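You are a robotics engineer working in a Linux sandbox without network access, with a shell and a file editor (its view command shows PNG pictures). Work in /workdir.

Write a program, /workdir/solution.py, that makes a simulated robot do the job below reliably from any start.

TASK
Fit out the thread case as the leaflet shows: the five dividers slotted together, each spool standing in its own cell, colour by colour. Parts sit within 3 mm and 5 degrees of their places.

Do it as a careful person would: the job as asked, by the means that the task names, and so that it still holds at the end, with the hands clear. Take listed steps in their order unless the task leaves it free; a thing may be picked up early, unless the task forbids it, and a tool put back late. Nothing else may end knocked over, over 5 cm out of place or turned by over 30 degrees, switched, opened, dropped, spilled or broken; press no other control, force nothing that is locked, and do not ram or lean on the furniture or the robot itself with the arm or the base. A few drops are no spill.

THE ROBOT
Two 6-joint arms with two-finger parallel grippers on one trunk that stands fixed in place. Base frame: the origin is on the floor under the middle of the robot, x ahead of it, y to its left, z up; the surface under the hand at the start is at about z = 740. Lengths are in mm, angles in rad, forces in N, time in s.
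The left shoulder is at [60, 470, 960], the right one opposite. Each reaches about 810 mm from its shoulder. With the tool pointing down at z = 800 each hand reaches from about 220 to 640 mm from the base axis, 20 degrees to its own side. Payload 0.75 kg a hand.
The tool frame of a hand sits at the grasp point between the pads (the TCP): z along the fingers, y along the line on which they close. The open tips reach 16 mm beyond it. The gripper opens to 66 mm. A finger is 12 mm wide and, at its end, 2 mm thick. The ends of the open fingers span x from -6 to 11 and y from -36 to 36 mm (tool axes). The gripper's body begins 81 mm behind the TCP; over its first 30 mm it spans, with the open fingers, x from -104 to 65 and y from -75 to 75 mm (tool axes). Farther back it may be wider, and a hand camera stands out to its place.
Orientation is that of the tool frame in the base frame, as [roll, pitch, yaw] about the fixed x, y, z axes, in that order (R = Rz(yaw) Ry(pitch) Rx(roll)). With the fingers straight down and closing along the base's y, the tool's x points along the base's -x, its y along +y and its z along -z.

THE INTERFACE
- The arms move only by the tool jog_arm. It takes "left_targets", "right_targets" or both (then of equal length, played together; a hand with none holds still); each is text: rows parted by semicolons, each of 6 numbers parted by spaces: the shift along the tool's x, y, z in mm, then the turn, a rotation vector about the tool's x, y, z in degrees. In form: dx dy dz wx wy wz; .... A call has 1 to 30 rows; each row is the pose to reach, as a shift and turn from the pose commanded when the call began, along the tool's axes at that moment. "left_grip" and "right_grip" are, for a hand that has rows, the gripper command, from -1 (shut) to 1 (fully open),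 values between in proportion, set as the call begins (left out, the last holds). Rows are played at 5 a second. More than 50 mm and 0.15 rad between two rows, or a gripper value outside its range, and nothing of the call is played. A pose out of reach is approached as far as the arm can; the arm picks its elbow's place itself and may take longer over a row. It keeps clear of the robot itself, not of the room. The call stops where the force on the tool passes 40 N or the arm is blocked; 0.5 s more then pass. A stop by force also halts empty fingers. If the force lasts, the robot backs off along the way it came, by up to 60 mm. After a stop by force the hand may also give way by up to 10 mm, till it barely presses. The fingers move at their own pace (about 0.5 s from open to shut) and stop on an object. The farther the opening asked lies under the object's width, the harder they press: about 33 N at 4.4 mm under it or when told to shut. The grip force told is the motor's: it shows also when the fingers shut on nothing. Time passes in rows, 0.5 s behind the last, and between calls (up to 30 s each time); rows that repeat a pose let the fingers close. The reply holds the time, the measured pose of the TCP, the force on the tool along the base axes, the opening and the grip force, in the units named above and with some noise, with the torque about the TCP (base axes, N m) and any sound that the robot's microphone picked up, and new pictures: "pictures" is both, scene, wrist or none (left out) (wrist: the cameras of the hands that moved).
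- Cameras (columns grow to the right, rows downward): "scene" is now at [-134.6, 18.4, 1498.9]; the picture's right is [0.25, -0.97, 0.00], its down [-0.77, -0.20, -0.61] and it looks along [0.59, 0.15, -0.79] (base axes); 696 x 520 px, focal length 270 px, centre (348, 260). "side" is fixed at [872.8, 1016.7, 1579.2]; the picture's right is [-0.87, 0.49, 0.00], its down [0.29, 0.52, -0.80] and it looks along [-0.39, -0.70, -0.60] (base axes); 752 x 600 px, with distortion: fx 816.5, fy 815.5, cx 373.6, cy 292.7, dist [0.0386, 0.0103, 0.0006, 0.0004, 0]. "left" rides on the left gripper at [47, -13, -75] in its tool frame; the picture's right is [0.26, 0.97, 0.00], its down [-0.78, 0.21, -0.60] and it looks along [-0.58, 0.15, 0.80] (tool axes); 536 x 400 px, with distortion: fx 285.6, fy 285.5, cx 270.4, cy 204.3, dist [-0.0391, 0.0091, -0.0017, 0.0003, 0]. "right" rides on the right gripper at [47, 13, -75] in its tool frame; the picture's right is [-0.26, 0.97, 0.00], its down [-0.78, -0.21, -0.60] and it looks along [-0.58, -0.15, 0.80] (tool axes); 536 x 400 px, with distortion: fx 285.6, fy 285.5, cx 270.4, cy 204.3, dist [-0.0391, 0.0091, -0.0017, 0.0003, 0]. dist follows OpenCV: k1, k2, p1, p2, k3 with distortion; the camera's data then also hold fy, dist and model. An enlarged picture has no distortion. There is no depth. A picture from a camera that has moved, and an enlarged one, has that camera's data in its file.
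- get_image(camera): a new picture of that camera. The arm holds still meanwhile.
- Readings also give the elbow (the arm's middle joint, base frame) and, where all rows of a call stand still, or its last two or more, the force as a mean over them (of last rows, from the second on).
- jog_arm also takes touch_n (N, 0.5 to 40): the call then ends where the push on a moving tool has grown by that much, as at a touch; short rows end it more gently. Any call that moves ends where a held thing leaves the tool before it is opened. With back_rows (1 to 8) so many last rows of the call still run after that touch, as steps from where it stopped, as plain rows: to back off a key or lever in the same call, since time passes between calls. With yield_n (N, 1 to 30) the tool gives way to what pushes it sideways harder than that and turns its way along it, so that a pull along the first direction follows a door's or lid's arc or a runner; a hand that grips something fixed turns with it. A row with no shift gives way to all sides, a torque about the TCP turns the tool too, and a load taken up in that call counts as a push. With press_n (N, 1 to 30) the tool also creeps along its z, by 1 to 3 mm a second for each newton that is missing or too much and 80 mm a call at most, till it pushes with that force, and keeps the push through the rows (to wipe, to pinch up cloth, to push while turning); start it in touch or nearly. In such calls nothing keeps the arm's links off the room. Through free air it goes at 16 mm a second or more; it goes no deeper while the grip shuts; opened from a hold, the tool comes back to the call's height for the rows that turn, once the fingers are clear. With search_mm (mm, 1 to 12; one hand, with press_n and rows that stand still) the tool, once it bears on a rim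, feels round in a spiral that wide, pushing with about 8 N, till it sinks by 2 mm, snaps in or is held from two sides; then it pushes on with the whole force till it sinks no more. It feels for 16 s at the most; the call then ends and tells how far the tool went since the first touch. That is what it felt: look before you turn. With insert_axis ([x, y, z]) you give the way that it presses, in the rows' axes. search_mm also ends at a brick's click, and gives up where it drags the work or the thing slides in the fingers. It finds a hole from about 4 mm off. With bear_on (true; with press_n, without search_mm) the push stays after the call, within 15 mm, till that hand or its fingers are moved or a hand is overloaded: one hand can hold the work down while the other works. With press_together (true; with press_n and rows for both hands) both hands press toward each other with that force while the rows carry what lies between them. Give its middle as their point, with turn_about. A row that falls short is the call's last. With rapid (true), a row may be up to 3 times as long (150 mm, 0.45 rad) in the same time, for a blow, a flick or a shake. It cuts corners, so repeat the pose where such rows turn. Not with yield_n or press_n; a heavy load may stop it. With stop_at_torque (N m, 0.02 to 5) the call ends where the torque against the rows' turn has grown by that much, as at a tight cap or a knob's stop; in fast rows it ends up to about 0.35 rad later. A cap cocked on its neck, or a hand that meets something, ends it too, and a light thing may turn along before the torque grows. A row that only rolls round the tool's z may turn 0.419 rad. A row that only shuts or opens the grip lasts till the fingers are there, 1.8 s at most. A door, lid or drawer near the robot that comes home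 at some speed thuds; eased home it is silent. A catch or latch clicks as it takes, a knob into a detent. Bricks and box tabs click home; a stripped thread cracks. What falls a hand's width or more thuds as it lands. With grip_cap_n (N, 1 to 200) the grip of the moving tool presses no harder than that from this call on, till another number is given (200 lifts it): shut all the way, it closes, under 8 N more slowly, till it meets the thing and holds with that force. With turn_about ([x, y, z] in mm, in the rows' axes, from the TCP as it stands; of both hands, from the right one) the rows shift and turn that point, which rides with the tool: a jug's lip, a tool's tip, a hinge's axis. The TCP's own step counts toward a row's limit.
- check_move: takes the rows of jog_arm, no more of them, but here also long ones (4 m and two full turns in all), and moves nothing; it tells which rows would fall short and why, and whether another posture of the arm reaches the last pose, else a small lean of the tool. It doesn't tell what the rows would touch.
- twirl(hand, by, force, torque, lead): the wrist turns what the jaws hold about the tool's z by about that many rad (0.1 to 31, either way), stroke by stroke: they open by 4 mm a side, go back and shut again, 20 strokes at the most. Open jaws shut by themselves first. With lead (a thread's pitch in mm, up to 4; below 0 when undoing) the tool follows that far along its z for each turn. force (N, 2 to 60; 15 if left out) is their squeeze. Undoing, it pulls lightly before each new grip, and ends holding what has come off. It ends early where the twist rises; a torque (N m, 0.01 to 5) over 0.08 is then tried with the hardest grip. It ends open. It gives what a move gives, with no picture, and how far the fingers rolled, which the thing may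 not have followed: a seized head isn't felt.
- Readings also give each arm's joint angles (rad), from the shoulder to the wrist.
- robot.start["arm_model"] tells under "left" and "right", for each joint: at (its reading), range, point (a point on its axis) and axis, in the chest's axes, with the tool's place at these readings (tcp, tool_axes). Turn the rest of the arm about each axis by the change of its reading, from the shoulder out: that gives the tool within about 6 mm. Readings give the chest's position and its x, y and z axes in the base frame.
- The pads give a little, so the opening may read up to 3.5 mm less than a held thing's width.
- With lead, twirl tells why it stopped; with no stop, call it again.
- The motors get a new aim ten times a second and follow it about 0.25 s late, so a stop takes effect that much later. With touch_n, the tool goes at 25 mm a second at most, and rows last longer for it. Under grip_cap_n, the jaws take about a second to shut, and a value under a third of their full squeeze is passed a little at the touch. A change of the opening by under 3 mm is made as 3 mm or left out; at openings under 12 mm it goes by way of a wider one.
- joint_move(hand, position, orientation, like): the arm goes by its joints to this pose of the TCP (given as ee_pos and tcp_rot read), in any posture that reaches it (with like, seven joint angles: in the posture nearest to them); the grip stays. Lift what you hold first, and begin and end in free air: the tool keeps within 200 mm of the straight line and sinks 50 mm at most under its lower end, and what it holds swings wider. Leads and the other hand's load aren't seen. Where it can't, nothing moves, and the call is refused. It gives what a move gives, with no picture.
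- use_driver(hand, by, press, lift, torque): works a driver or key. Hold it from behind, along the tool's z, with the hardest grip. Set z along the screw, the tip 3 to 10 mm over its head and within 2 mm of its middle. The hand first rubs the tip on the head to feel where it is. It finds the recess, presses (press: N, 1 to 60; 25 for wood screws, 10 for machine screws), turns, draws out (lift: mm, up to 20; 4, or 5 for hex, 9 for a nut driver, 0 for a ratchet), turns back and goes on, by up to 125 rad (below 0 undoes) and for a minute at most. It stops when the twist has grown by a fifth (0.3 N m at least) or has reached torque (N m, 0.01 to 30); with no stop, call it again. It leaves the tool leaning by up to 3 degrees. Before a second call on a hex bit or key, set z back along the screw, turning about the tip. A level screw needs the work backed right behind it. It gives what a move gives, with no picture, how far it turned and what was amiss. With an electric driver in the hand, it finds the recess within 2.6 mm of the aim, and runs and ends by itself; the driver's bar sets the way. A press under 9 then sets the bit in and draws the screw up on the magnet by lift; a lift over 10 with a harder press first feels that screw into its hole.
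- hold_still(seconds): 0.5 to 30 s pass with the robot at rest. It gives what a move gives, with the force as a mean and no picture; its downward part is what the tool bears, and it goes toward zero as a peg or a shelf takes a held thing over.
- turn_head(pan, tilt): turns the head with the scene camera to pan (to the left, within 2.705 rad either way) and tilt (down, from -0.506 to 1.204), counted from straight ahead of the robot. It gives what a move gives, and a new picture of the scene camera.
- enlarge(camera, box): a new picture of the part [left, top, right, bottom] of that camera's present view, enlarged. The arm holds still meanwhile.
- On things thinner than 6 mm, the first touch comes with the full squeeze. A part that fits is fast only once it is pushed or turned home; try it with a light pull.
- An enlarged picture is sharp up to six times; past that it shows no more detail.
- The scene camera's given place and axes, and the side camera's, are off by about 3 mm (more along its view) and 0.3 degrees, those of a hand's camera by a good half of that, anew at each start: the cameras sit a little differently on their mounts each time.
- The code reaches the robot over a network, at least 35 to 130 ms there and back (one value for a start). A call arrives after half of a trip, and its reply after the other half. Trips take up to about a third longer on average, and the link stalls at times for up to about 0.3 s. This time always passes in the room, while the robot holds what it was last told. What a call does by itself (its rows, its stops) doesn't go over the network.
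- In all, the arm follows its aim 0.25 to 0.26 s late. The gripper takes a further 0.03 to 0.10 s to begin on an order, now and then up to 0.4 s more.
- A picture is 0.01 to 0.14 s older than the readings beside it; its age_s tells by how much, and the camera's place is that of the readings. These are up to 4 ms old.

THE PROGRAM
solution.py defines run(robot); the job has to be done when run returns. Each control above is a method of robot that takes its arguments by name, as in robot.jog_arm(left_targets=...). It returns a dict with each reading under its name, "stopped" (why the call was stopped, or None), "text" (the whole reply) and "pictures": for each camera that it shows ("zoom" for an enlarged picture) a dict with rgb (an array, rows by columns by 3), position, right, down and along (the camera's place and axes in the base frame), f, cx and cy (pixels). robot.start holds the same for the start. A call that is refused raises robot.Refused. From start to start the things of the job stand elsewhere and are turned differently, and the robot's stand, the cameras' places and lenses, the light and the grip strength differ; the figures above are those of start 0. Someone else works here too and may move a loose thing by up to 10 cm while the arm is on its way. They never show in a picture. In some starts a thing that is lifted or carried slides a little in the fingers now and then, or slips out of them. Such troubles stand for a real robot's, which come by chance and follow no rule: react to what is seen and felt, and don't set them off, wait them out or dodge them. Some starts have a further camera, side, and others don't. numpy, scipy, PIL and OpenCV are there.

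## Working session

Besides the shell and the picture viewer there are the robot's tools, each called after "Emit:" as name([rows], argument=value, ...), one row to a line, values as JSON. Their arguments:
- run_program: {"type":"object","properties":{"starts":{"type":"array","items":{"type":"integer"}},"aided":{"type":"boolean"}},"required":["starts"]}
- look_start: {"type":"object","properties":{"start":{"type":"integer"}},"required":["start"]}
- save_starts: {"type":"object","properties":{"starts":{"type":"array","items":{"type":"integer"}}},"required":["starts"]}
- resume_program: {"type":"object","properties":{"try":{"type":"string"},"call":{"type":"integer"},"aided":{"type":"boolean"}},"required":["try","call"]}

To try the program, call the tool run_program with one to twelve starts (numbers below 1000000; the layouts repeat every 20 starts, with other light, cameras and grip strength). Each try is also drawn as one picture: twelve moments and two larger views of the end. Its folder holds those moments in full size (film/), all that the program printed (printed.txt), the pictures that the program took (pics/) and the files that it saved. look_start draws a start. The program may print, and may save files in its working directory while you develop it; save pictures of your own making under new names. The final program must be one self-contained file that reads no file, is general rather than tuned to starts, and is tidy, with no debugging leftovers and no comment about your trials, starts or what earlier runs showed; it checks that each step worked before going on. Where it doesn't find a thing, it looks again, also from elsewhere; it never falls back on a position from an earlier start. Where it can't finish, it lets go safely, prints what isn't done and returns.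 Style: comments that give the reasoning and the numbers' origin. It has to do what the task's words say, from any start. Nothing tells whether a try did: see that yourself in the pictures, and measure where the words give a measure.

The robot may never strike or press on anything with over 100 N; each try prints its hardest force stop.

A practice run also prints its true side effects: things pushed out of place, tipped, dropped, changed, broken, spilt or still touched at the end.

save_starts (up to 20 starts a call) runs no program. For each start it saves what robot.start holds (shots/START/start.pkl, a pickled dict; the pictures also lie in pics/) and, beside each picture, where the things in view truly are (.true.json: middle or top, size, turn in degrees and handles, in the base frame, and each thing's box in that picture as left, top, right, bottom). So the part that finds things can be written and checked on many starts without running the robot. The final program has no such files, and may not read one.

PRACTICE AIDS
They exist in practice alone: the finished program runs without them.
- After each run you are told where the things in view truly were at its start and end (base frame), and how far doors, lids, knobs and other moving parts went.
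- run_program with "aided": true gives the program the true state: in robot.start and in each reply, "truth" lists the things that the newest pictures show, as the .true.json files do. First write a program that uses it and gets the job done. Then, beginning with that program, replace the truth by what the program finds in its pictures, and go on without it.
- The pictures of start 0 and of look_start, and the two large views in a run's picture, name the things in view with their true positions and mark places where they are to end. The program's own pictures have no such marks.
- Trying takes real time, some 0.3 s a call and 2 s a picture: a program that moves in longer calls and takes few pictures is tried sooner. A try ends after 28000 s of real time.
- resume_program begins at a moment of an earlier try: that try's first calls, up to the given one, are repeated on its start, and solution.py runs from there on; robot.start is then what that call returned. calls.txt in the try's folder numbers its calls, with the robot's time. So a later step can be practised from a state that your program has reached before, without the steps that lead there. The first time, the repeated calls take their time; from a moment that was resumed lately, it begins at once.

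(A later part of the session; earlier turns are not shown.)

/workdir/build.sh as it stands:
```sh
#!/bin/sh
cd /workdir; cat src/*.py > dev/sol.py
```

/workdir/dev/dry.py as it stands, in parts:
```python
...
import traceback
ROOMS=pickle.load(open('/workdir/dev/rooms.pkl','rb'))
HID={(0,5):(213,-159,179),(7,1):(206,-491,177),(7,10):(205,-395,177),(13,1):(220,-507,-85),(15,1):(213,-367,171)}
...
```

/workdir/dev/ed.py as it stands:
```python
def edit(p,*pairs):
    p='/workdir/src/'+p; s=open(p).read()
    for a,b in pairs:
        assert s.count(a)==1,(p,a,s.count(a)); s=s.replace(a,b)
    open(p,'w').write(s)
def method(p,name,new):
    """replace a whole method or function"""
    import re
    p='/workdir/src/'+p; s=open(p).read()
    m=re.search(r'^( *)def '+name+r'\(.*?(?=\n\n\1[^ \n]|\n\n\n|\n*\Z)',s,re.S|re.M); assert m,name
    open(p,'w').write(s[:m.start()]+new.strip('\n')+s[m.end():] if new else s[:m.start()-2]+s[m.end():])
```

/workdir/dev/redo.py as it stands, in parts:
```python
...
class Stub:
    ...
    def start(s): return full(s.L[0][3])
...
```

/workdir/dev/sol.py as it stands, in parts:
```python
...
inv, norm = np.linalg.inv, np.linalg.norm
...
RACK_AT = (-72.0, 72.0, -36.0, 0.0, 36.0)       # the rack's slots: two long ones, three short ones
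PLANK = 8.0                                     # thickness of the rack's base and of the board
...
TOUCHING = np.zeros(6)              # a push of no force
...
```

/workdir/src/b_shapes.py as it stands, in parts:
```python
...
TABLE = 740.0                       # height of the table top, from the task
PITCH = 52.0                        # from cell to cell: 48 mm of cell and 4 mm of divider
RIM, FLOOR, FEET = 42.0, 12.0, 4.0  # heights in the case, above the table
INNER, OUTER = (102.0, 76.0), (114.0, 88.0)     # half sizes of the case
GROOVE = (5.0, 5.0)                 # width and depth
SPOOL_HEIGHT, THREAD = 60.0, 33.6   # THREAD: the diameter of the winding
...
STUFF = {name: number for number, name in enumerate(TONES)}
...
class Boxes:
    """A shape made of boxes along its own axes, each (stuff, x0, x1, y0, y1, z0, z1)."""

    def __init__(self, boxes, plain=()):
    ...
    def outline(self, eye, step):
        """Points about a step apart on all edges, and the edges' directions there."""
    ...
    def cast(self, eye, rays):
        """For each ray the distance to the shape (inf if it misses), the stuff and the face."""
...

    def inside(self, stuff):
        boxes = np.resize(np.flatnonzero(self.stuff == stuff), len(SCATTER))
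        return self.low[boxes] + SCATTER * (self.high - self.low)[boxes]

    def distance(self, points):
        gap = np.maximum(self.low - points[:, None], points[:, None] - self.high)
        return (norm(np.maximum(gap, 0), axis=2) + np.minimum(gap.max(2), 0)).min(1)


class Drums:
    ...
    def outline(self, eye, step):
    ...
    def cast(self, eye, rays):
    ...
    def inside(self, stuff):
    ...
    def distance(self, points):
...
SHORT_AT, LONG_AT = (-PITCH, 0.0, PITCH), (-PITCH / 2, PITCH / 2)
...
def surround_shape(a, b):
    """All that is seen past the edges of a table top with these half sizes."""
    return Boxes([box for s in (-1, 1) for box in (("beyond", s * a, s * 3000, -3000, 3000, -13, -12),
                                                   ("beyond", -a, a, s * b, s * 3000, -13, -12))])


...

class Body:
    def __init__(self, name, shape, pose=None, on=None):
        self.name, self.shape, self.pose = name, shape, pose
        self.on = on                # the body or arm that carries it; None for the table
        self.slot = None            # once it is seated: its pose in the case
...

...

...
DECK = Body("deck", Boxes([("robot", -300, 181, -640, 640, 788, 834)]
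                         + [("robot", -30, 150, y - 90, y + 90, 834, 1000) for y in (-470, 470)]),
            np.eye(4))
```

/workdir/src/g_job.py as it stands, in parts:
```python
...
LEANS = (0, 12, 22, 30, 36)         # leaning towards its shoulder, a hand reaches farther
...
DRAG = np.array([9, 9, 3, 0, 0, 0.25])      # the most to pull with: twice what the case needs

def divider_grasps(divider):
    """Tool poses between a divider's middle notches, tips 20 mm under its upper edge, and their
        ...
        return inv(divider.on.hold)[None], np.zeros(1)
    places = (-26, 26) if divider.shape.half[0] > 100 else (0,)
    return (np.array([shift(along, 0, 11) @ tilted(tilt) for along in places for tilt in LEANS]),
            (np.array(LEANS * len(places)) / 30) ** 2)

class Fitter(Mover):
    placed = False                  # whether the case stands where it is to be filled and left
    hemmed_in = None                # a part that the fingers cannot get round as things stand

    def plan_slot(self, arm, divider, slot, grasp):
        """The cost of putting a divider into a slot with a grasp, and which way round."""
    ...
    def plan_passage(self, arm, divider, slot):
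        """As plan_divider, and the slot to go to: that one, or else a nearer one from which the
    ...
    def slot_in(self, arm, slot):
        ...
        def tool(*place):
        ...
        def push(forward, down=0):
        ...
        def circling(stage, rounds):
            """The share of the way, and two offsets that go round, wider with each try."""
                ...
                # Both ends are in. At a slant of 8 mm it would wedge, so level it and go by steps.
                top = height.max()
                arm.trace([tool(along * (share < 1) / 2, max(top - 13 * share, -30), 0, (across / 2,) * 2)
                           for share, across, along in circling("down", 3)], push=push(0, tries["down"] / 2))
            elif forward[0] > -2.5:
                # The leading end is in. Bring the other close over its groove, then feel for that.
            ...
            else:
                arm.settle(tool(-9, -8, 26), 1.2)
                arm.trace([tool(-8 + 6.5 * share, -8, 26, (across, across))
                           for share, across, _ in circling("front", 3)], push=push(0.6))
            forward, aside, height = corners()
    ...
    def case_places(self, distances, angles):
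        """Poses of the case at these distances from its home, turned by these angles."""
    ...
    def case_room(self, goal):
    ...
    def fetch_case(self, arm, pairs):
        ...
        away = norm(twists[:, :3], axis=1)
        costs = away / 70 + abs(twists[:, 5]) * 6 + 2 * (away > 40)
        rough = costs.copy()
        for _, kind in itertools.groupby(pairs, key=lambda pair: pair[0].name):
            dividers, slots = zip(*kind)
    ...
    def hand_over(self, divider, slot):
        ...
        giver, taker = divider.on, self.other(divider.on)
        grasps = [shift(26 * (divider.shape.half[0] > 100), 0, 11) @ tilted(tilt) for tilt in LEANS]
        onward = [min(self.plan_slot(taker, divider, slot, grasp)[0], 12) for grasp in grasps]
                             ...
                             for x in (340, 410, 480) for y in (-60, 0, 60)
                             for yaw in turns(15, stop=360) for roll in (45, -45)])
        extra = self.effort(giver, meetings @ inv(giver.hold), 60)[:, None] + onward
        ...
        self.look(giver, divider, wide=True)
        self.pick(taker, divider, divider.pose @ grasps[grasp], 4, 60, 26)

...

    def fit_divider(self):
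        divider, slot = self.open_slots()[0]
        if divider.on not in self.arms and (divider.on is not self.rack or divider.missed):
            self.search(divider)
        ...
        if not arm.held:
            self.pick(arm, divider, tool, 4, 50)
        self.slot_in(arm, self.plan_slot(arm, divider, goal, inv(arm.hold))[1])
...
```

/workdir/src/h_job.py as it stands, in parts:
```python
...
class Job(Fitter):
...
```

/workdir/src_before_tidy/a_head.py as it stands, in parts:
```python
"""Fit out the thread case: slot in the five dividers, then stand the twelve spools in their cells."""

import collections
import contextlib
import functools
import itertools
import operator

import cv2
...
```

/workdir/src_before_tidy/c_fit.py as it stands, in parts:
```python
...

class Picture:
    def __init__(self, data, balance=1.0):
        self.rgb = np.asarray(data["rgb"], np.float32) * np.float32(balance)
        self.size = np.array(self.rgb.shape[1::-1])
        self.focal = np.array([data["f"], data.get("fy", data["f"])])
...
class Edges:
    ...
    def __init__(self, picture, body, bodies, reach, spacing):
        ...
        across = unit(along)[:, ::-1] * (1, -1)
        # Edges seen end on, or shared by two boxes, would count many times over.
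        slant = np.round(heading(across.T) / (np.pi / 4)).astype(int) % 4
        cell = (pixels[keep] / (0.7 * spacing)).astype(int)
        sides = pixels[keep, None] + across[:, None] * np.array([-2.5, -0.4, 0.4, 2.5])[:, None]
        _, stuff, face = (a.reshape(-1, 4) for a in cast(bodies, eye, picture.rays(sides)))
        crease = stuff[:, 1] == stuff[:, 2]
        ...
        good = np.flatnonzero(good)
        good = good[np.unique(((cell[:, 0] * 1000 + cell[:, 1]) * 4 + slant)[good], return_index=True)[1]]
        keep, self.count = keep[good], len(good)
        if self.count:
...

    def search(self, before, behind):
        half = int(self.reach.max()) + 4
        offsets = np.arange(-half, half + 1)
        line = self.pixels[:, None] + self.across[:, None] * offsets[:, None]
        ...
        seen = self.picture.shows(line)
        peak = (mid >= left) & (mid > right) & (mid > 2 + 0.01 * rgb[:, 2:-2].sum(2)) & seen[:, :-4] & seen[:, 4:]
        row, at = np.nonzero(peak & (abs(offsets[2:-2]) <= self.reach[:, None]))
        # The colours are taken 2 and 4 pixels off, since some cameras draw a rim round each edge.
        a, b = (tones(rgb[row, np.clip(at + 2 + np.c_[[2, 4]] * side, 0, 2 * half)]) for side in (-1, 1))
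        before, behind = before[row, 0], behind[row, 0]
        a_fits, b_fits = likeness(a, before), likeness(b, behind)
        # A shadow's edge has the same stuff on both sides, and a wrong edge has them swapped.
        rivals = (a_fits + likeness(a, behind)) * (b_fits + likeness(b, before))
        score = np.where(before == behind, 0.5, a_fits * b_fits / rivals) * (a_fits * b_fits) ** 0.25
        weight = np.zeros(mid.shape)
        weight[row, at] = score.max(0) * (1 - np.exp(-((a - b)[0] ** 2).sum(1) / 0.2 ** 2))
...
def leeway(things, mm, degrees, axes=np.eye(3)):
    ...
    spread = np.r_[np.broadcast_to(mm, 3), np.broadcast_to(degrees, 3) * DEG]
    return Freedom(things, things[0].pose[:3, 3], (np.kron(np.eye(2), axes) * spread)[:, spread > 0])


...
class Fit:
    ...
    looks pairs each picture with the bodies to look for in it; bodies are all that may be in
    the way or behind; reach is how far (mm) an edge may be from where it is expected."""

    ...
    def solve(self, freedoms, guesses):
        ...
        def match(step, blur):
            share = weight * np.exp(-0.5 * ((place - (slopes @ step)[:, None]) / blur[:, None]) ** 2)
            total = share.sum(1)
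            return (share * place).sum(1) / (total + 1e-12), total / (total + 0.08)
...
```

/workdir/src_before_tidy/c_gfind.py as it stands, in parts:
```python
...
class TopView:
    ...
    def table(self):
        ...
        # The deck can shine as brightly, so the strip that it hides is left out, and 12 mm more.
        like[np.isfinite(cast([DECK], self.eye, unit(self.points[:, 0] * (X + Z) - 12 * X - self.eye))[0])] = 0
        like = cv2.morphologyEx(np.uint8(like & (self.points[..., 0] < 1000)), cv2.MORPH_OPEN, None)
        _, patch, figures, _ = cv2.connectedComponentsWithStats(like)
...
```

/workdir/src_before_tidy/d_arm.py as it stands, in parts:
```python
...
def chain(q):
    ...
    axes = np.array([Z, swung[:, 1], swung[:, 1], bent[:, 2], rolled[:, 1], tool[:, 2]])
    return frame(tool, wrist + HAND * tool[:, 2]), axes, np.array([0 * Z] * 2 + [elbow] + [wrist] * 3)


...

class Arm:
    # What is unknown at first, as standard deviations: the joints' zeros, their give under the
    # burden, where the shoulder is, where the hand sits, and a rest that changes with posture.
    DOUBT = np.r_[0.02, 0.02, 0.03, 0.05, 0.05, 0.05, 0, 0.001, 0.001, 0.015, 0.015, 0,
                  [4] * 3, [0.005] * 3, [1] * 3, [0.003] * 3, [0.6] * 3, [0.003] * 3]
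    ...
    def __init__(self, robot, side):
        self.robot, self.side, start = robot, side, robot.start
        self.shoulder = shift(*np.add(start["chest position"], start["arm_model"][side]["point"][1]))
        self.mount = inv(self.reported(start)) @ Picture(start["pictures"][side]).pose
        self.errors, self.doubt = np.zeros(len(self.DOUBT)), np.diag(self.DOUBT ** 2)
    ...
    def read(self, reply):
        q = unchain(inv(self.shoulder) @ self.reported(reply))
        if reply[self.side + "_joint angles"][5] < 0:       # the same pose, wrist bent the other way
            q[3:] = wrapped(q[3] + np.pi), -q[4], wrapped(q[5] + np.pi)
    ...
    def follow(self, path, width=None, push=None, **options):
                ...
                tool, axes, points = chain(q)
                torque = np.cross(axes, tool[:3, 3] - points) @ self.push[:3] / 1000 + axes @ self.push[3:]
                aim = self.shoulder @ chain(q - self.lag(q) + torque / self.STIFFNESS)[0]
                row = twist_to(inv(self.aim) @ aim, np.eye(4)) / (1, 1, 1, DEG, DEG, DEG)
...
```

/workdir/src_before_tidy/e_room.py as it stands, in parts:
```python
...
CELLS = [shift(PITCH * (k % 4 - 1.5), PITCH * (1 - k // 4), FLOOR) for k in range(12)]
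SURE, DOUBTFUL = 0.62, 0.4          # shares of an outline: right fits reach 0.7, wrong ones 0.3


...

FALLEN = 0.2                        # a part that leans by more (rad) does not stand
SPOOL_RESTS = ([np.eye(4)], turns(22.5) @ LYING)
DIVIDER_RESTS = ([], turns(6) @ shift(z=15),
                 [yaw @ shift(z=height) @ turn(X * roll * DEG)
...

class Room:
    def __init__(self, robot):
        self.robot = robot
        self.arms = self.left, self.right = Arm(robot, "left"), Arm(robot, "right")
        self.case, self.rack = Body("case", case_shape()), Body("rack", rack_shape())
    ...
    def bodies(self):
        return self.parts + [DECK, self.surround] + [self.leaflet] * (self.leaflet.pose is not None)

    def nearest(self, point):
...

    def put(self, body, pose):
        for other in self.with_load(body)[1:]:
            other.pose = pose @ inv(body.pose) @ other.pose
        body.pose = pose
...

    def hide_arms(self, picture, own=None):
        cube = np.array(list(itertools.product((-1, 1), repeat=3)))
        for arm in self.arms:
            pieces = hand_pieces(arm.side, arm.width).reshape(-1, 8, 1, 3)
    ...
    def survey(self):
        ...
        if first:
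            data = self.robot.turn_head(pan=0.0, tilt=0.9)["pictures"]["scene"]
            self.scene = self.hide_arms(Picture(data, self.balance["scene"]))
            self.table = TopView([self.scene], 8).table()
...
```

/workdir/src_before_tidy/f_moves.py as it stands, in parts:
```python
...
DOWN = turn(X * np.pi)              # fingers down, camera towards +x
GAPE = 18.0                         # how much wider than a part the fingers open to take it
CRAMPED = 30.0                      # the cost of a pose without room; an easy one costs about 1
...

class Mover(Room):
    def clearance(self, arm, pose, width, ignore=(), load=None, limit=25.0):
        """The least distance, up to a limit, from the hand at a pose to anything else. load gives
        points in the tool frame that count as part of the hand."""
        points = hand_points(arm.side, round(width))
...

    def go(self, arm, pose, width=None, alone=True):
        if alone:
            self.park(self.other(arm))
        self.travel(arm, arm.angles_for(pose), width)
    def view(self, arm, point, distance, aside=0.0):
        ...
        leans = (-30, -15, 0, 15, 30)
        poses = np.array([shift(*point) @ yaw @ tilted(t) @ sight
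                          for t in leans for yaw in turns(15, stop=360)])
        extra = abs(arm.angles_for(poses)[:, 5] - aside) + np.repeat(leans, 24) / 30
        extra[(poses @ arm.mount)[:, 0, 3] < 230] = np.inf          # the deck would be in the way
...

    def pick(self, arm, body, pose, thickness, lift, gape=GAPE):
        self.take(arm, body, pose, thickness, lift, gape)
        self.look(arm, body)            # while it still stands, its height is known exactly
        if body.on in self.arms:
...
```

```bash
cd /workdir; cat > /tmp/e1.py <<'EOF'
import sys; sys.path.insert(0,'/workdir/dev')
from ed import *
edit('a_head.py',('''"""Fit out the thread case: slot in the five dividers, then stand the twelve spools in their cells."""
''','''"""Fit out the thread case: slot in the five dividers, then stand the twelve spools in their cells.

The program keeps a model of the table in which every part has its known shape and a pose. The head
camera finds the parts. From then on each look, by a hand's camera and the head's together, fits the
model's edges to the pictures; that follows what has moved and teaches the arm its own errors. After
any mishap the hands draw back, the table is looked over, and the work goes on from what is seen.
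"""
'''))
edit('b_shapes.py',('''    return Boxes([box for s in (-1, 1) for box in (("beyond", s * a, s * 3000, -3000, 3000, -13, -12),
                                                   ("beyond", -a, a, s * b, s * 3000, -13, -12))])
''','''    return Boxes([("beyond", s * a, s * 3000, -3000, 3000, -13, -12) for s in (-1, 1)]
                 + [("beyond", -a, a, s * b, s * 3000, -13, -12) for s in (-1, 1)])
'''),('''    """A shape made of boxes along its own axes, each (stuff, x0, x1, y0, y1, z0, z1)."""
''','''    """A shape made of boxes along its own axes, each (stuff, x0, x1, y0, y1, z0, z1). Boxes of
    a plain stuff only stand in for the real form, so their edges are not measured by."""
'''),('''    def inside(self, stuff):
        boxes =''','''    def inside(self, stuff):
        """Points scattered through all that is of this stuff."""
        boxes ='''),('''    def distance(self, points):
        gap = np.maximum(self.low''','''    def distance(self, points):
        """How far each point is from the shape; negative inside it."""
        gap = np.maximum(self.low'''),('''class Body:
''','''class Body:
    """A thing in the room; its pose is None while its place is not known."""

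'''))
edit('c_fit.py',('''        good = good[np.unique(((cell[:, 0] * 1000 + cell[:, 1]) * 4 + slant)[good], return_index=True)[1]]
''','''        # Edges seen end on, or shared by two boxes, would count many times over.
        slant = np.round(heading(across.T) / (np.pi / 4)).astype(int) % 4
        cell = (pixels[keep] / (0.7 * spacing)).astype(int) @ (4000, 4) + slant
        good = good[np.unique(cell[good], return_index=True)[1]]
'''),('''        # Edges seen end on, or shared by two boxes, would count many times over.
        slant = np.round(heading(across.T) / (np.pi / 4)).astype(int) % 4
        cell = (pixels[keep] / (0.7 * spacing)).astype(int)
''','''        # An edge needs a clear strip on either side. A crease, between two faces of one stuff, is
        # too faint to be told from others until the fit is nearly right.
'''),('''        peak = (mid >= left) & (mid > right) & (mid > 2 + 0.01 * rgb[:, 2:-2].sum(2)) & seen[:, :-4] & seen[:, 4:]
        row, at = np.nonzero(peak & (abs(offsets[2:-2]) <= self.reach[:, None]))
''','''        peak = (mid >= left) & (mid > right) & (mid > 2 + 0.01 * rgb[:, 2:-2].sum(2))
        peak &= seen[:, :-4] & seen[:, 4:] & (abs(offsets[2:-2]) <= self.reach[:, None])
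        row, at = np.nonzero(peak)
'''),('''        a, b = (tones(rgb[row, np.clip(at + 2 + np.c_[[2, 4]] * side, 0, 2 * half)]) for side in (-1, 1))
''','''        a, b = (tones(rgb[row, np.clip(at + 2 + np.c_[[2, 4]] * side, 0, 2 * half)])
                for side in (-1, 1))
'''),('''        score = np.where(before == behind, 0.5, a_fits * b_fits / rivals) * (a_fits * b_fits) ** 0.25
''','''        both_fit = a_fits * b_fits
        score = np.where(before == behind, 0.5, both_fit / rivals) * both_fit ** 0.25
'''),('''    return Freedom(things, things[0].pose[:3, 3], (np.kron(np.eye(2), axes) * spread)[:, spread > 0])
''','''    basis = np.kron(np.eye(2), axes) * spread
    return Freedom(things, things[0].pose[:3, 3], basis[:, spread > 0])
'''),('''            share = weight * np.exp(-0.5 * ((place - (slopes @ step)[:, None]) / blur[:, None]) ** 2)
''','''            off = (place - (slopes @ step)[:, None]) / blur[:, None]
            share = weight * np.exp(-0.5 * off ** 2)
'''),('''class Picture:
''','''class Picture:
    """A picture with its camera; the pose's x, y and z are its right, down and along."""

'''),('''    def search(self, before, behind):
''','''    def search(self, before, behind):
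        """Find the steps on a line across each edge, and weigh them by the colours beside them."""
'''),('''    the way or behind; reach is how far (mm) an edge may be from where it is expected."""''',
'''    the way or behind; reach is how far (mm) an edge may be from where it is expected. The reach
    shrinks from round to round; the first round sets out from so many guesses."""'''))
edit('c_gfind.py',('''        like[np.isfinite(cast([DECK], self.eye, unit(self.points[:, 0] * (X + Z) - 12 * X - self.eye))[0])] = 0
''','''        rays = unit(self.points[:, 0] * (X + Z) - 12 * X - self.eye)
        like[np.isfinite(cast([DECK], self.eye, rays)[0])] = False
'''))
method('c_gfind.py','guesses','''
    def gains(self, stuffs, known):
        """For each stuff a map of the log odds that it is there, rather than what is known."""
        stuff = np.zeros(self.seen.shape, int)
        stuff[self.seen] = cast(known, self.eye, unit(self.points[self.seen] - self.eye))[1]
        floor = stuff == STUFF["beyond"]
        stuff[floor] = STUFF["table"]           # it goes on a little way where the deck hides it
        # Away from their edges the table and the board are smooth, unlike grey and white thread.
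        smooth = sum(cv2.erode(np.uint8(stuff == STUFF[name]), np.ones((7, 7)))
                     for name in ("table", "board"))
        explained = likeness(self.tone, stuff) / (1 + smooth * (self.rough / 3) ** 4)
        wooden = likeness(self.tone[floor], STUFF["oak"])
        explained[floor] = np.clip(explained[floor] + 3 * wooden, 0.15, 1)
        explained[np.isin(stuff, (STUFF["paper"], STUFF["ink"]))] = 1
        seen = self.seen & (stuff != STUFF["robot"])
        odds = {s: (likeness(self.tone, s) + 0.1) / (explained + 0.1) for s in stuffs}
        # A guess is rough, so the odds against it where it overlaps its surroundings are bounded.
        return {s: np.float32(seen * np.log(np.maximum(odds[s], 0.4))) for s in stuffs}

    def stamp(self, shape, site, rest, half):
        """How a shape at a site would look: its stuffs on a square of 2 half + 1 cells, and by how
        many cells that square is off the site, since the shape is seen at a slant."""
        body = Body("", shape, shift(*site) @ rest)
        sight = body.middle - self.eye
        off = np.round((self.eye + sight * (TABLE - self.eye[2]) / sight[2] - site) / self.step)
        around = self.grid(*[np.arange(-half, half + 1)] * 2).reshape(-1, 3)
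        rays = unit(site + (off + around) * self.step - self.eye)
        return cast([body], self.eye, rays)[1].reshape(2 * half + 1, -1), off[:2].astype(int)

    def guesses(self, shape, rests, known, table, count):
        """The likeliest poses of a shape: each is one of the rests, shifted over the table."""
        half = int(1.3 * shape.radius / self.step) + 4          # room for its slanted outline
        gains = {stuff: np.pad(gain, 3 * half)
                 for stuff, gain in self.gains(set(shape.stuff), known).items()}
        # On the table, the strip under the deck included, and not far past the arms' reach.
        beyond = table.distance(self.points.reshape(-1, 3)).reshape(self.seen.shape)
        allowed = (beyond < 55) & (self.points[..., 0] < 860) & (abs(self.points[..., 1]) < 720)
        found, block = [], 32                   # within a block the shape looks about the same
        for i, j in itertools.product(*(range(k.min(), k.max(), block) for k in allowed.nonzero())):
            sites = self.points[i:i + block, j:j + block]
            site = sites[len(sites) // 2, sites.shape[1] // 2]
            for rest in rests if self.seen[i:i + block + half, j:j + block].any() else ():
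                stamp, off = self.stamp(shape, site, rest, half)
                a, b = np.clip(off, -2 * half, 2 * half) + (i, j) + 2 * half
                window = np.s_[a:a + len(sites) + 2 * half, b:b + sites.shape[1] + 2 * half]
                score = sum(cv2.matchTemplate(gain[window], np.float32(stamp == s), cv2.TM_CCORR)
                            for s, gain in gains.items()) * allowed[i:i + block, j:j + block]
                peaks = (score == cv2.dilate(score, np.ones((7, 7)))) & (score > 5)
                found += [(s, shift(*p) @ rest) for s, p in zip(score[peaks], sites[peaks])]
        best = []
        for _, pose in sorted(found, key=by_score, reverse=True):
            middle = carry(pose, shape.middle)
            if sum(norm(carry(other, shape.middle) - middle) < 40 for other in best) < 3:
                best.append(pose)
            if len(best) == count:
                break
        return best
''')
edit('d_arm.py',('''    return frame(tool, wrist + HAND * tool[:, 2]), axes, np.array([0 * Z] * 2 + [elbow] + [wrist] * 3)
''','''    points = np.array([0 * Z, 0 * Z, elbow, wrist, wrist, wrist])
    return frame(tool, wrist + HAND * tool[:, 2]), axes, points
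'''),('''        self.shoulder = shift(*np.add(start["chest position"], start["arm_model"][side]["point"][1]))
''','''        chest = shift(*start["chest position"])
        self.shoulder = chest @ shift(*start["arm_model"][side]["point"][1])
'''),('''[5] < 0:       # the same pose, wrist bent the other way''','''[5] < 0:       # the wrist is bent the other way'''),
('''                torque = np.cross(axes, tool[:3, 3] - points) @ self.push[:3] / 1000 + axes @ self.push[3:]
''','''                torque = np.c_[np.cross(axes, tool[:3, 3] - points) / 1000, axes] @ self.push
'''),('''class Arm:
''','''class Arm:
    """One arm: its readings, its two models, and the moves that allow for them."""

'''))
EOF
python3 /tmp/e1.py; ./build.sh; awk 'length>100{print FILENAME":"FNR": "$0}' src/*.py
```

```text
src/e_room.py:43:         self.balance = {name: Picture(data).balance() for name, data in robot.start["pictures"].items()}
src/e_room.py:128:         """Whether a part, as it is put, is not just something else that has much the same outline."""
src/e_room.py:190:                 if any(self.ground(middle + way + margin * aside) is base for aside in (X, -X, Y, -Y)):
src/e_room.py:210:         return [pose for one, y, slot in zip(self.dividers, RACK_AT, SLOTS) if one.name == divider.name
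src/e_room.py:211:                 for pose in (self.rack.pose @ shift(0, y, PLANK + 15), *self.case.pose @ slot @ sunk)]
src/e_room.py:217:         enough = SURE if part in self.spools else 0.8       # long straight edges often fit by chance
src/e_room.py:293:             self.surround = Body("surround", surround_shape(*self.table.shape.half[:2]), self.table.pose)
src/e_room.py:316:             return leeway([body], np.multiply(scale, (1.5, 1.5, 0.6)), np.multiply(scale, (1.5, 1.5, 4)))
src/e_room.py:331:             freedoms = [hand] + [self.play(body, scale if body in wanted else 0.4) for body in parts]
src/e_room.py:335:             share, name = min(shares + [(fit.support(picture=wrist, credit=10)[0], arm.side + " hand")])
src/f_moves.py:68:             return arm.angles_for(shift(-back * np.cos(q[0]), -back * np.sin(q[0]), up) @ arm.pose_at(q))
src/f_moves.py:76:         ends = [(end, self.clearance(arm, end, width, load=load)) for end in map(arm.pose_at, (arm.goal, goal))]
src/f_moves.py:143:         return self.find_part(part, pictures, TopView(pictures[:1], 3 if part in self.spools else 6))
src/g_job.py:36:             cost, way = (0, 0) if divider is arm.held else self.best(arm, picks, 4 + GAPE, 50, [divider])
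src/g_job.py:37:             plans.append((extra + cost + self.plan_slot(arm, divider, slot, grasp)[0], picks[way or 0]))
src/g_job.py:73:             """The two lower corners: how far forward of and beside their places, and above the rim."""
src/g_job.py:85:             return zip(angles / angles[-1], *(1 + tries[stage]) * np.array([np.sin(angles), np.cos(angles)]))
src/g_job.py:104:                 arm.trace([tool(along * (share < 1) / 2, max(top - 13 * share, -30), 0, (across / 2,) * 2)
src/g_job.py:105:                            for share, across, along in circling("down", 3)], push=push(0, tries["down"] / 2))
src/g_job.py:124:                          for distance in distances for way in turns(15, stop=360) for angle in angles])
src/g_job.py:130:         points = np.vstack([carry(twisted(self.case.pose, share * twist), outline) for share in (0.4, 0.7, 1)])
src/g_job.py:143:                           for side in BOTH_WAYS for wall in walls for way in BOTH_WAYS for tilt in LEANS])
src/g_job.py:145:         miss = (np.cross(grips[:, :3, 3] @ start[:3, :3].T, twist[:3])[:, 2] - 80 ** 2 * twist[5]) / (norm(twist[:3]) + 10)
src/g_job.py:146:         plans = [(*self.best(arm, start @ grips, 12 + GAPE, 50, (), (miss / 25) ** 2 + self.effort(arm, goal @ grips, 50)), arm)
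src/g_job.py:159:             push = np.clip(push + twist_to(aim, arm.pose) * (0.13, 0.13, 0.06, 0, 0, 4), -DRAG, DRAG)
src/g_job.py:160:             self.put(self.case, twisted(start, twist_to(arm.pose @ inv(grip), start) * (1, 1, 0, 0, 0, 1)))
src/g_job.py:167:         return (k for k in np.argsort(costs) if np.isfinite(costs[k]) and self.case_room(places[k]) > 15)
src/g_job.py:173:         places = self.case_places((18, 32, 60, 85, 110, 140, 170, 200), (0, -12, 12, -25, 25, -40, 40))
src/g_job.py:189:                 best = min(best, (costs[k] + sum(self.plan_passage(arm, *pair)[0] for pair in pairs), k),
src/g_job.py:224:         places = np.outer((26, 78, 97) if divider.shape.half[0] > 100 else (58, 71), (-1, 1)).ravel()
src/g_job.py:276:         wanted, limit = (pairs, 3.5) if len(pairs) == len(SLOTS) and not arm.held else (pairs[:1], 14)
src/h_job.py:11: SPOOL_GRASPS = np.array([AROUND @ shift(z=(50, 38, 30)[kind]) @ tilted(angle) @ shift(z=(0, -2, -9)[kind])
src/h_job.py:13: NARROW = 12.0                       # how much wider than a spool the fingers open where room is short
src/h_job.py:26:         """Poses in which a part could be left for a moment, each with a cost for being hemmed in."""
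src/h_job.py:27:         points = TopView.grid(np.arange(270, 560, 30), np.arange(-570, 571, 30)).reshape(-1, 3) + Z * TABLE
src/h_job.py:28:         on_board = (abs(carry(inv(self.board.pose), points)[:, :2]) < self.board.shape.half[:2] - 25).all(1)
src/h_job.py:30:         room = np.min([np.where(on_board & (body is self.board), np.inf, body.distance(points + 4 * Z))
src/h_job.py:31:                        for body in self.bodies if body is not part] + [-self.table.distance(points)], 0)
src/h_job.py:40:         places = np.array([spool.pose, spool.pose if goal is None else goal] + [pose for pose, _ in spots])
src/h_job.py:42:         costs = np.stack([(self.effort(arm, tools, 70) + uneven(tools)).min(2) for arm in self.arms], 1)
src/h_job.py:47:         detours, checked = np.array([np.inf, np.inf if goal is None else 0] + [2 + cost for _, cost in spots]), {}
src/h_job.py:53:             first, second = (np.unravel_index(leg[place].argmin(), leg.shape[1:]) for leg in (there, onward))
src/h_job.py:54:             needed = [(0, *first), (place, *first)] + [(place, *second), (1, *second)] * int(place > 1)
src/h_job.py:55:             needed = [key for key in needed if key not in checked and (key[0] != 1 or goal is not None)]
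src/h_job.py:59:                 self.note(spool.name, first[0], ANGLES[first[1]], total[place].round(1), "" if place == 1 else places[place][:2, 3].round(), "L" * int(lean(places[place])))
src/h_job.py:60:                 return there[place].min(), self.arms[first[0]], tools[0, first[1], checked[0, *first]], GAPES[first[1]], places[place]
src/h_job.py:63:                                                      THREAD + (NARROW if key[0] == 1 else GAPES[key[2]]), 70,
src/h_job.py:71:             cost, *plan = self.plan_way(spool, None, self.free_spots(spool, turns(45, stop=360) @ LYING))
src/h_job.py:93:         _, number, gape = min(((*self.best(arm, tools, THREAD + gape, 72, (), uneven(tools) + 24 / gape), gape)
src/h_job.py:143:         """A finger may have nudged a neighbour: measure all spools anew, half the case at a time."""
src/h_job.py:145:             self.inspect(*(spool for spool, cell in zip(self.spools, CELLS) if cell[0, 3] * side > 0))
src/h_job.py:150:         if spool.on not in self.arms and (spool.pose is None or lean(spool.pose) > FALLEN or spool.missed):
src/h_job.py:162:         self.set_down(arm, self.case.pose @ cell if self.ground(place[:3, 3]) is self.case else place)
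src/h_job.py:226:         """Go through the steps. After any mishap the hands draw back and the table is looked over."""
```

```bash
cd /workdir; cat > /tmp/e1.py <<'EOF'
import sys; sys.path.insert(0,'/workdir/dev')
from ed import *
edit('e_room.py',('''SURE, DOUBTFUL = 0.62, 0.4          # shares of an outline: right fits reach 0.7, wrong ones 0.3
''','''# Shares of an outline that are found: shade can take a third of a true one, and clutter can
# supply a third of a false one.
SURE, DOUBTFUL = 0.62, 0.4
'''),('''FALLEN = 0.2                        # a part that leans by more (rad) does not stand
''','''FALLEN = 0.2                        # a part that leans by more (rad) does not stand
# The ways in which a part can rest on a level top, in the groups in which they are tried.
'''),('''        self.balance = {name: Picture(data).balance() for name, data in robot.start["pictures"].items()}
        self.table = self.surround = None
        self.scene = None                   # the head camera's whole view
''','''        self.balance = {name: Picture(data).balance()
                        for name, data in robot.start["pictures"].items()}
        self.table = self.surround = None
        self.pans = [0.0, 0.2, -0.2]        # where the head looks; the others if the first fails
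        self.scene = None                   # the head camera's whole view
'''),('''class Room:
''','''class Room:
    """What is believed of the table, and the looking that this rests on."""

'''),('''        return self.parts + [DECK, self.surround] + [self.leaflet] * (self.leaflet.pose is not None)
''','''        """All that may be in the way of a hand or of a line of sight."""
        return self.parts + [body for body in (DECK, self.surround, self.leaflet)
                             if body and body.pose is not None]
'''),('''        """Whether a part, as it is put, is not just something else that has much the same outline."""
''','''        """Whether a part, as it is put, has the right colour and is not inside something else."""
'''),('''                if any(self.ground(middle + way + margin * aside) is base for aside in (X, -X, Y, -Y)):
''','''                if base in [self.ground(middle + way + margin * aside) for aside in (X, -X, Y, -Y)]:
'''),('''        return [pose for one, y, slot in zip(self.dividers, RACK_AT, SLOTS) if one.name == divider.name
                for pose in (self.rack.pose @ shift(0, y, PLANK + 15), *self.case.pose @ slot @ sunk)]
''','''        for one, y, slot in zip(self.dividers, RACK_AT, SLOTS):
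            if one.name == divider.name:
                yield self.rack.pose @ shift(0, y, PLANK + 15)
                yield from self.case.pose @ slot @ sunk
'''),('0.8       # long straight edges often fit by chance','0.8       # straight edges often fit by chance'),
('''            data = self.robot.turn_head(pan=0.0, tilt=0.9)["pictures"]["scene"]
''','''            data = self.robot.turn_head(pan=self.pans[0], tilt=0.9)["pictures"]["scene"]
            self.pans.append(self.pans.pop(0))
'''),('''            self.surround = Body("surround", surround_shape(*self.table.shape.half[:2]), self.table.pose)
''','''            self.surround = Body("surround", surround_shape(*self.table.shape.half[:2]),
                                 self.table.pose)
'''),('''            return leeway([body], np.multiply(scale, (1.5, 1.5, 0.6)), np.multiply(scale, (1.5, 1.5, 4)))
''','''            return leeway([body], *np.multiply(scale, [(1.5, 1.5, 0.6), (1.5, 1.5, 4)]))
'''),('''            freedoms = [hand] + [self.play(body, scale if body in wanted else 0.4) for body in parts]
''','''            freedoms = [hand, *(self.play(one, scale if one in wanted else 0.4) for one in parts)]
'''),('''            share, name = min(shares + [(fit.support(picture=wrist, credit=10)[0], arm.side + " hand")])
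''','''            shares.append((fit.support(picture=wrist, credit=10)[0], arm.side + " hand"))
            share, name = min(shares)
'''),('''    def hide_arms(self, picture, own=None):
''','''    def hide_arms(self, picture, own=None):
        """Mask out the arms, with a margin; own is the one whose camera took the picture."""
'''),('''    def put(self, body, pose):
''','''    def put(self, body, pose):
        """Give a body a new pose; what it carries goes along."""
'''))
edit('f_moves.py',('''            return arm.angles_for(shift(-back * np.cos(q[0]), -back * np.sin(q[0]), up) @ arm.pose_at(q))
''','''            away = shift(-back * np.cos(q[0]), -back * np.sin(q[0]), up)
            return arm.angles_for(away @ arm.pose_at(q))
'''),('''        ends = [(end, self.clearance(arm, end, width, load=load)) for end in map(arm.pose_at, (arm.goal, goal))]
''','''        ends = [(end, self.clearance(arm, end, width, load=load))
                for end in map(arm.pose_at, (arm.goal, goal))]
'''),('''        return self.find_part(part, pictures, TopView(pictures[:1], 3 if part in self.spools else 6))
''','''        view = TopView(pictures[:1], 3 if part in self.spools else 6)
        return self.find_part(part, pictures, view)
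'''),('''class Mover(Room):
''','''class Mover(Room):
    """Takes the hands about the room: to look, to take hold and to let go."""

'''),('''    def go(self, arm, pose, width=None, alone=True):
''','''    def go(self, arm, pose, width=None, alone=True):
        """Travel to a pose. The arms share the table, so as a rule the other one makes way."""
'''),('''    def pick(self, arm, body, pose, thickness, lift, gape=GAPE):
''','''    def pick(self, arm, body, pose, thickness, lift, gape=GAPE):
        """Take a body from where it rests, or from the other hand, and lift it."""
'''))
EOF
python3 /tmp/e1.py; ./build.sh; awk 'length>100{print FILENAME":"FNR": "$0}' src/[a-f]*.py
```

```text
(no output)
```

```bash
cd /workdir; cat > /tmp/e1.py <<'EOF'
import sys; sys.path.insert(0,'/workdir/dev')
from ed import *
edit('g_job.py',('''            cost, way = (0, 0) if divider is arm.held else self.best(arm, picks, 4 + GAPE, 50, [divider])
            plans.append((extra + cost + self.plan_slot(arm, divider, slot, grasp)[0], picks[way or 0]))
''','''            cost, way = (0, 0) if arm.held else self.best(arm, picks, PLY + GAPE, 50, [divider])
            cost += extra + self.plan_slot(arm, divider, slot, grasp)[0]
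            plans.append((cost, picks[way or 0]))
'''),('''"""The two lower corners: how far forward of and beside their places, and above the rim."""''',
'''"""How far the two lower corners are ahead of and beside their places, and over the rim."""'''.replace('their places, and over the rim','their places and over the rim')[:0]+'''"""Both lower corners: how far ahead of and beside their places, and over the rim."""'''),
('''            return zip(angles / angles[-1], *(1 + tries[stage]) * np.array([np.sin(angles), np.cos(angles)]))
''','''            radius = 1 + tries[stage]
            return zip(angles / angles[-1], radius * np.sin(angles), radius * np.cos(angles))
'''),('''                top = height.max()
                arm.trace([tool(along * (share < 1) / 2, max(top - 13 * share, -30), 0, (across / 2,) * 2)
                           for share, across, along in circling("down", 3)], push=push(0, tries["down"] / 2))
''','''                poses = [tool(along * (share < 1) / 2, max(height.max() - 13 * share, -30), 0,
                              (across / 2, across / 2))
                         for share, across, along in circling("down", 3)]
                arm.trace(poses, push=push(0, tries["down"] / 2))
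'''),('''            else:
                arm.settle(tool(-9, -8, 26), 1.2)
''','''            else:
                # Slide the leading end forward against the wall, swaying across its groove.
                arm.settle(tool(-9, -8, 26), 1.2)
'''),('''                         for distance in distances for way in turns(15, stop=360) for angle in angles])
''','''                         for distance in distances for way in COMPASS for angle in angles])
'''),('''        points = np.vstack([carry(twisted(self.case.pose, share * twist), outline) for share in (0.4, 0.7, 1)])
''','''        points = np.vstack([carry(twisted(self.case.pose, share * twist), outline)
                            for share in (0.4, 0.7, 1)])
'''),('''        return (k for k in np.argsort(costs) if np.isfinite(costs[k]) and self.case_room(places[k]) > 15)
''','''        return (k for k in np.argsort(costs)
                if np.isfinite(costs[k]) and self.case_room(places[k]) > 15)
'''),('''        places = self.case_places((18, 32, 60, 85, 110, 140, 170, 200), (0, -12, 12, -25, 25, -40, 40))
''','''        places = self.case_places((18, 32, 60, 85, 110, 140, 170, 200),
                                  (0, -12, 12, -25, 25, -40, 40))
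'''),('''        costs = away / 70 + abs(twists[:, 5]) * 6 + 2 * (away > 40)
        rough = costs.copy()
''','''        costs = away / 70 + abs(twists[:, 5]) * 6 + 2 * (away > 40)     # 2: it has to go back
        rough = costs.copy()            # by reach alone; only the best few are planned in full
'''),('''                best = min(best, (costs[k] + sum(self.plan_passage(arm, *pair)[0] for pair in pairs), k),
                           key=by_score)
''','''                cost = costs[k] + sum(self.plan_passage(arm, *pair)[0] for pair in pairs)
                best = min(best, (cost, k), key=by_score)
'''),('''        places = np.outer((26, 78, 97) if divider.shape.half[0] > 100 else (58, 71), (-1, 1)).ravel()
''','''        places = np.outer((26, 78, 97) if is_long(divider) else (58, 71), (-1, 1)).ravel()
'''),('''    places = (-26, 26) if divider.shape.half[0] > 100 else (0,)
''','''    places = (-26, 26) if is_long(divider) else (0,)
'''),('26 * (divider.shape.half[0] > 100)','26 * is_long(divider)'),('''def divider_grasps(''','''def is_long(divider):
    return divider.shape.half[0] > INNER[0]


def divider_grasps('''),('''        wanted, limit = (pairs, 3.5) if len(pairs) == len(SLOTS) and not arm.held else (pairs[:1], 14)
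''','''        empty = len(pairs) == len(SLOTS) and not arm.held
        wanted, limit = (pairs, 3.5) if empty else (pairs[:1], 14)
'''),('for yaw in turns(15, stop=360) for roll','for yaw in COMPASS for roll'),
('grasps[grasp], 4, 60, 26)','grasps[grasp], PLY, 60, 26)'),('tool, 4, 50)','tool, PLY, 50)'),
('''class Fitter(Mover):
''','''class Fitter(Mover):
    """Slots in the dividers, and slides the case to where that can be done and back."""

'''),('''    def fit_divider(self):
''','''    def fit_divider(self):
        """Bring the next divider into its slot, from wherever and however it is now."""
'''))
method('g_job.py','drag','''
    def plan_drag(self, goal):
        """The arm that is to slide the case to a pose, and its grip, on a wall between grooves."""
        start, twist = self.case.pose, twist_to(goal, self.case.pose)
        walls = [shift(x, INNER[1] + WALL / 2) for x in PITCH * (np.arange(4) - 1.5)]
        walls += [shift(INNER[0] + WALL / 2, y) @ turn(Z * np.pi / 2) for y in SHORT_AT]
        grips = np.array([side @ wall @ way @ shift(z=RIM - 4) @ tilted(tilt) for side in BOTH_WAYS
                          for wall in walls for way in BOTH_WAYS for tilt in LEANS])
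        # A pull that misses the middle by d turns the case by d / (80 mm)^2 for each mm it goes.
        moment = np.cross(grips[:, :3, 3] @ start[:3, :3].T, twist[:3])[:, 2]
        askew = ((moment - 80 ** 2 * twist[5]) / (norm(twist[:3]) + 10) / 25) ** 2
        plans = [(*self.best(arm, start @ grips, WALL + GAPE, 50,
                             extra=askew + self.effort(arm, goal @ grips, 50)), arm)
                 for arm in self.arms if not arm.held]
        _, number, arm = min(plans, key=by_score)
        if number is None:
            raise Trouble("the case's wall is out of reach")
        return arm, grips[number]

    def drag(self, goal):
        """Slide the case to a pose by a grip on its wall."""
        if norm(twist_to(goal, self.case.pose) * (1, 1, 1, 100, 100, 100)) < 10:
            return
        arm, grip = self.plan_drag(goal)
        self.acquaint(arm)
        self.take(arm, self.case, self.case.pose @ grip, WALL, 50)
        start, twist = self.case.pose, twist_to(goal, self.case.pose)
        grip, push = inv(start) @ arm.pose, TOUCHING
        for share in (*np.linspace(0, 1, 3 + int(norm(twist[:3]) / 10))[1:], 1, 1):
            aim = twisted(start, share * twist) @ grip
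            arm.line(aim, push=push)
            # The hand gives about 6 mm to a newton, so this finds the friction in a few steps.
            more = twist_to(aim, arm.pose) * (0.13, 0.13, 0.06, 0, 0, 4)
            push = np.clip(push + more, -DRAG, DRAG)
            slid = twist_to(arm.pose @ inv(grip), start) * (1, 1, 0, 0, 0, 1)
            self.put(self.case, twisted(start, slid))
        arm.follow([arm.q] * 3, push=TOUCHING)
        self.let_go(arm, GAPE, 50)
        self.look(arm, self.case, wide=True)
''')
edit('f_moves.py',('''for t in leans for yaw in turns(15, stop=360)])''','''for t in leans for yaw in COMPASS])'''),
('''        poses = np.array([shift(*point) @ yaw @ tilted(t) @ sight
                          for t in leans''','''        poses = np.array([shift(*point) @ yaw @ tilted(t) @ sight
                          for t in leans'''),('np.repeat(leans, 24)','np.repeat(leans, len(COMPASS))'),
('''GAPE = 18.0 ''','''COMPASS = turns(15, stop=360)
GAPE = 18.0 '''))
edit('b_shapes.py',('''GROOVE = (5.0, 5.0) ''','''WALL, PLY = 12.0, 4.0               # thickness of the case's walls and of a divider
GROOVE = (5.0, 5.0) '''))
EOF
python3 /tmp/e1.py; ./build.sh; awk 'length>100{print FILENAME":"FNR": "$0}' src/[a-g]*.py; grep -n "note" dev/*.py | grep -v "^dev/sol" | head
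```

```text
dev/basic.py:11:    def note(s,**kw):
dev/basic.py:12:        pickle.dump((s.n,'note',kw,{},0),s._f); s._f.flush()
dev/dry.py:16:    def note(s,*a): s.out.append(' '.join(map(str,a)).replace(' spool','').strip())
dev/dry.py:19:        if body not in s.spools: s.note(body.name[:4],arm.side[0],round(180-lean(pose)/DEG),(inv(body.pose)@pose)[0,3].round(),)
dev/dry.py:21:        a=s.case.pose; super().drag(p); s.note('DRAG',tw(s.case.pose,a)[[0,1,5]].round())
dev/harness.py:42:    def note(s,*a): P('NOTE',*a)
dev/jplot.py:5:    if name=='note': cmd=kw.get('cmd',cmd); continue
dev/redo.py:6:    def __init__(s,run): s.L=[l for l in load(run) if l[1]!='note']; s.n=0; s.off=s.L[1][0]-1
dev/show.py:6:    if name=='note': cmd=kw.get('cmd'); continue
dev/t_case.py:4:    L=[l for l in load(run) if l[1]!='note']; C=case_T(L[0][3]); case=Body('case',case_shape(),C.copy())
```

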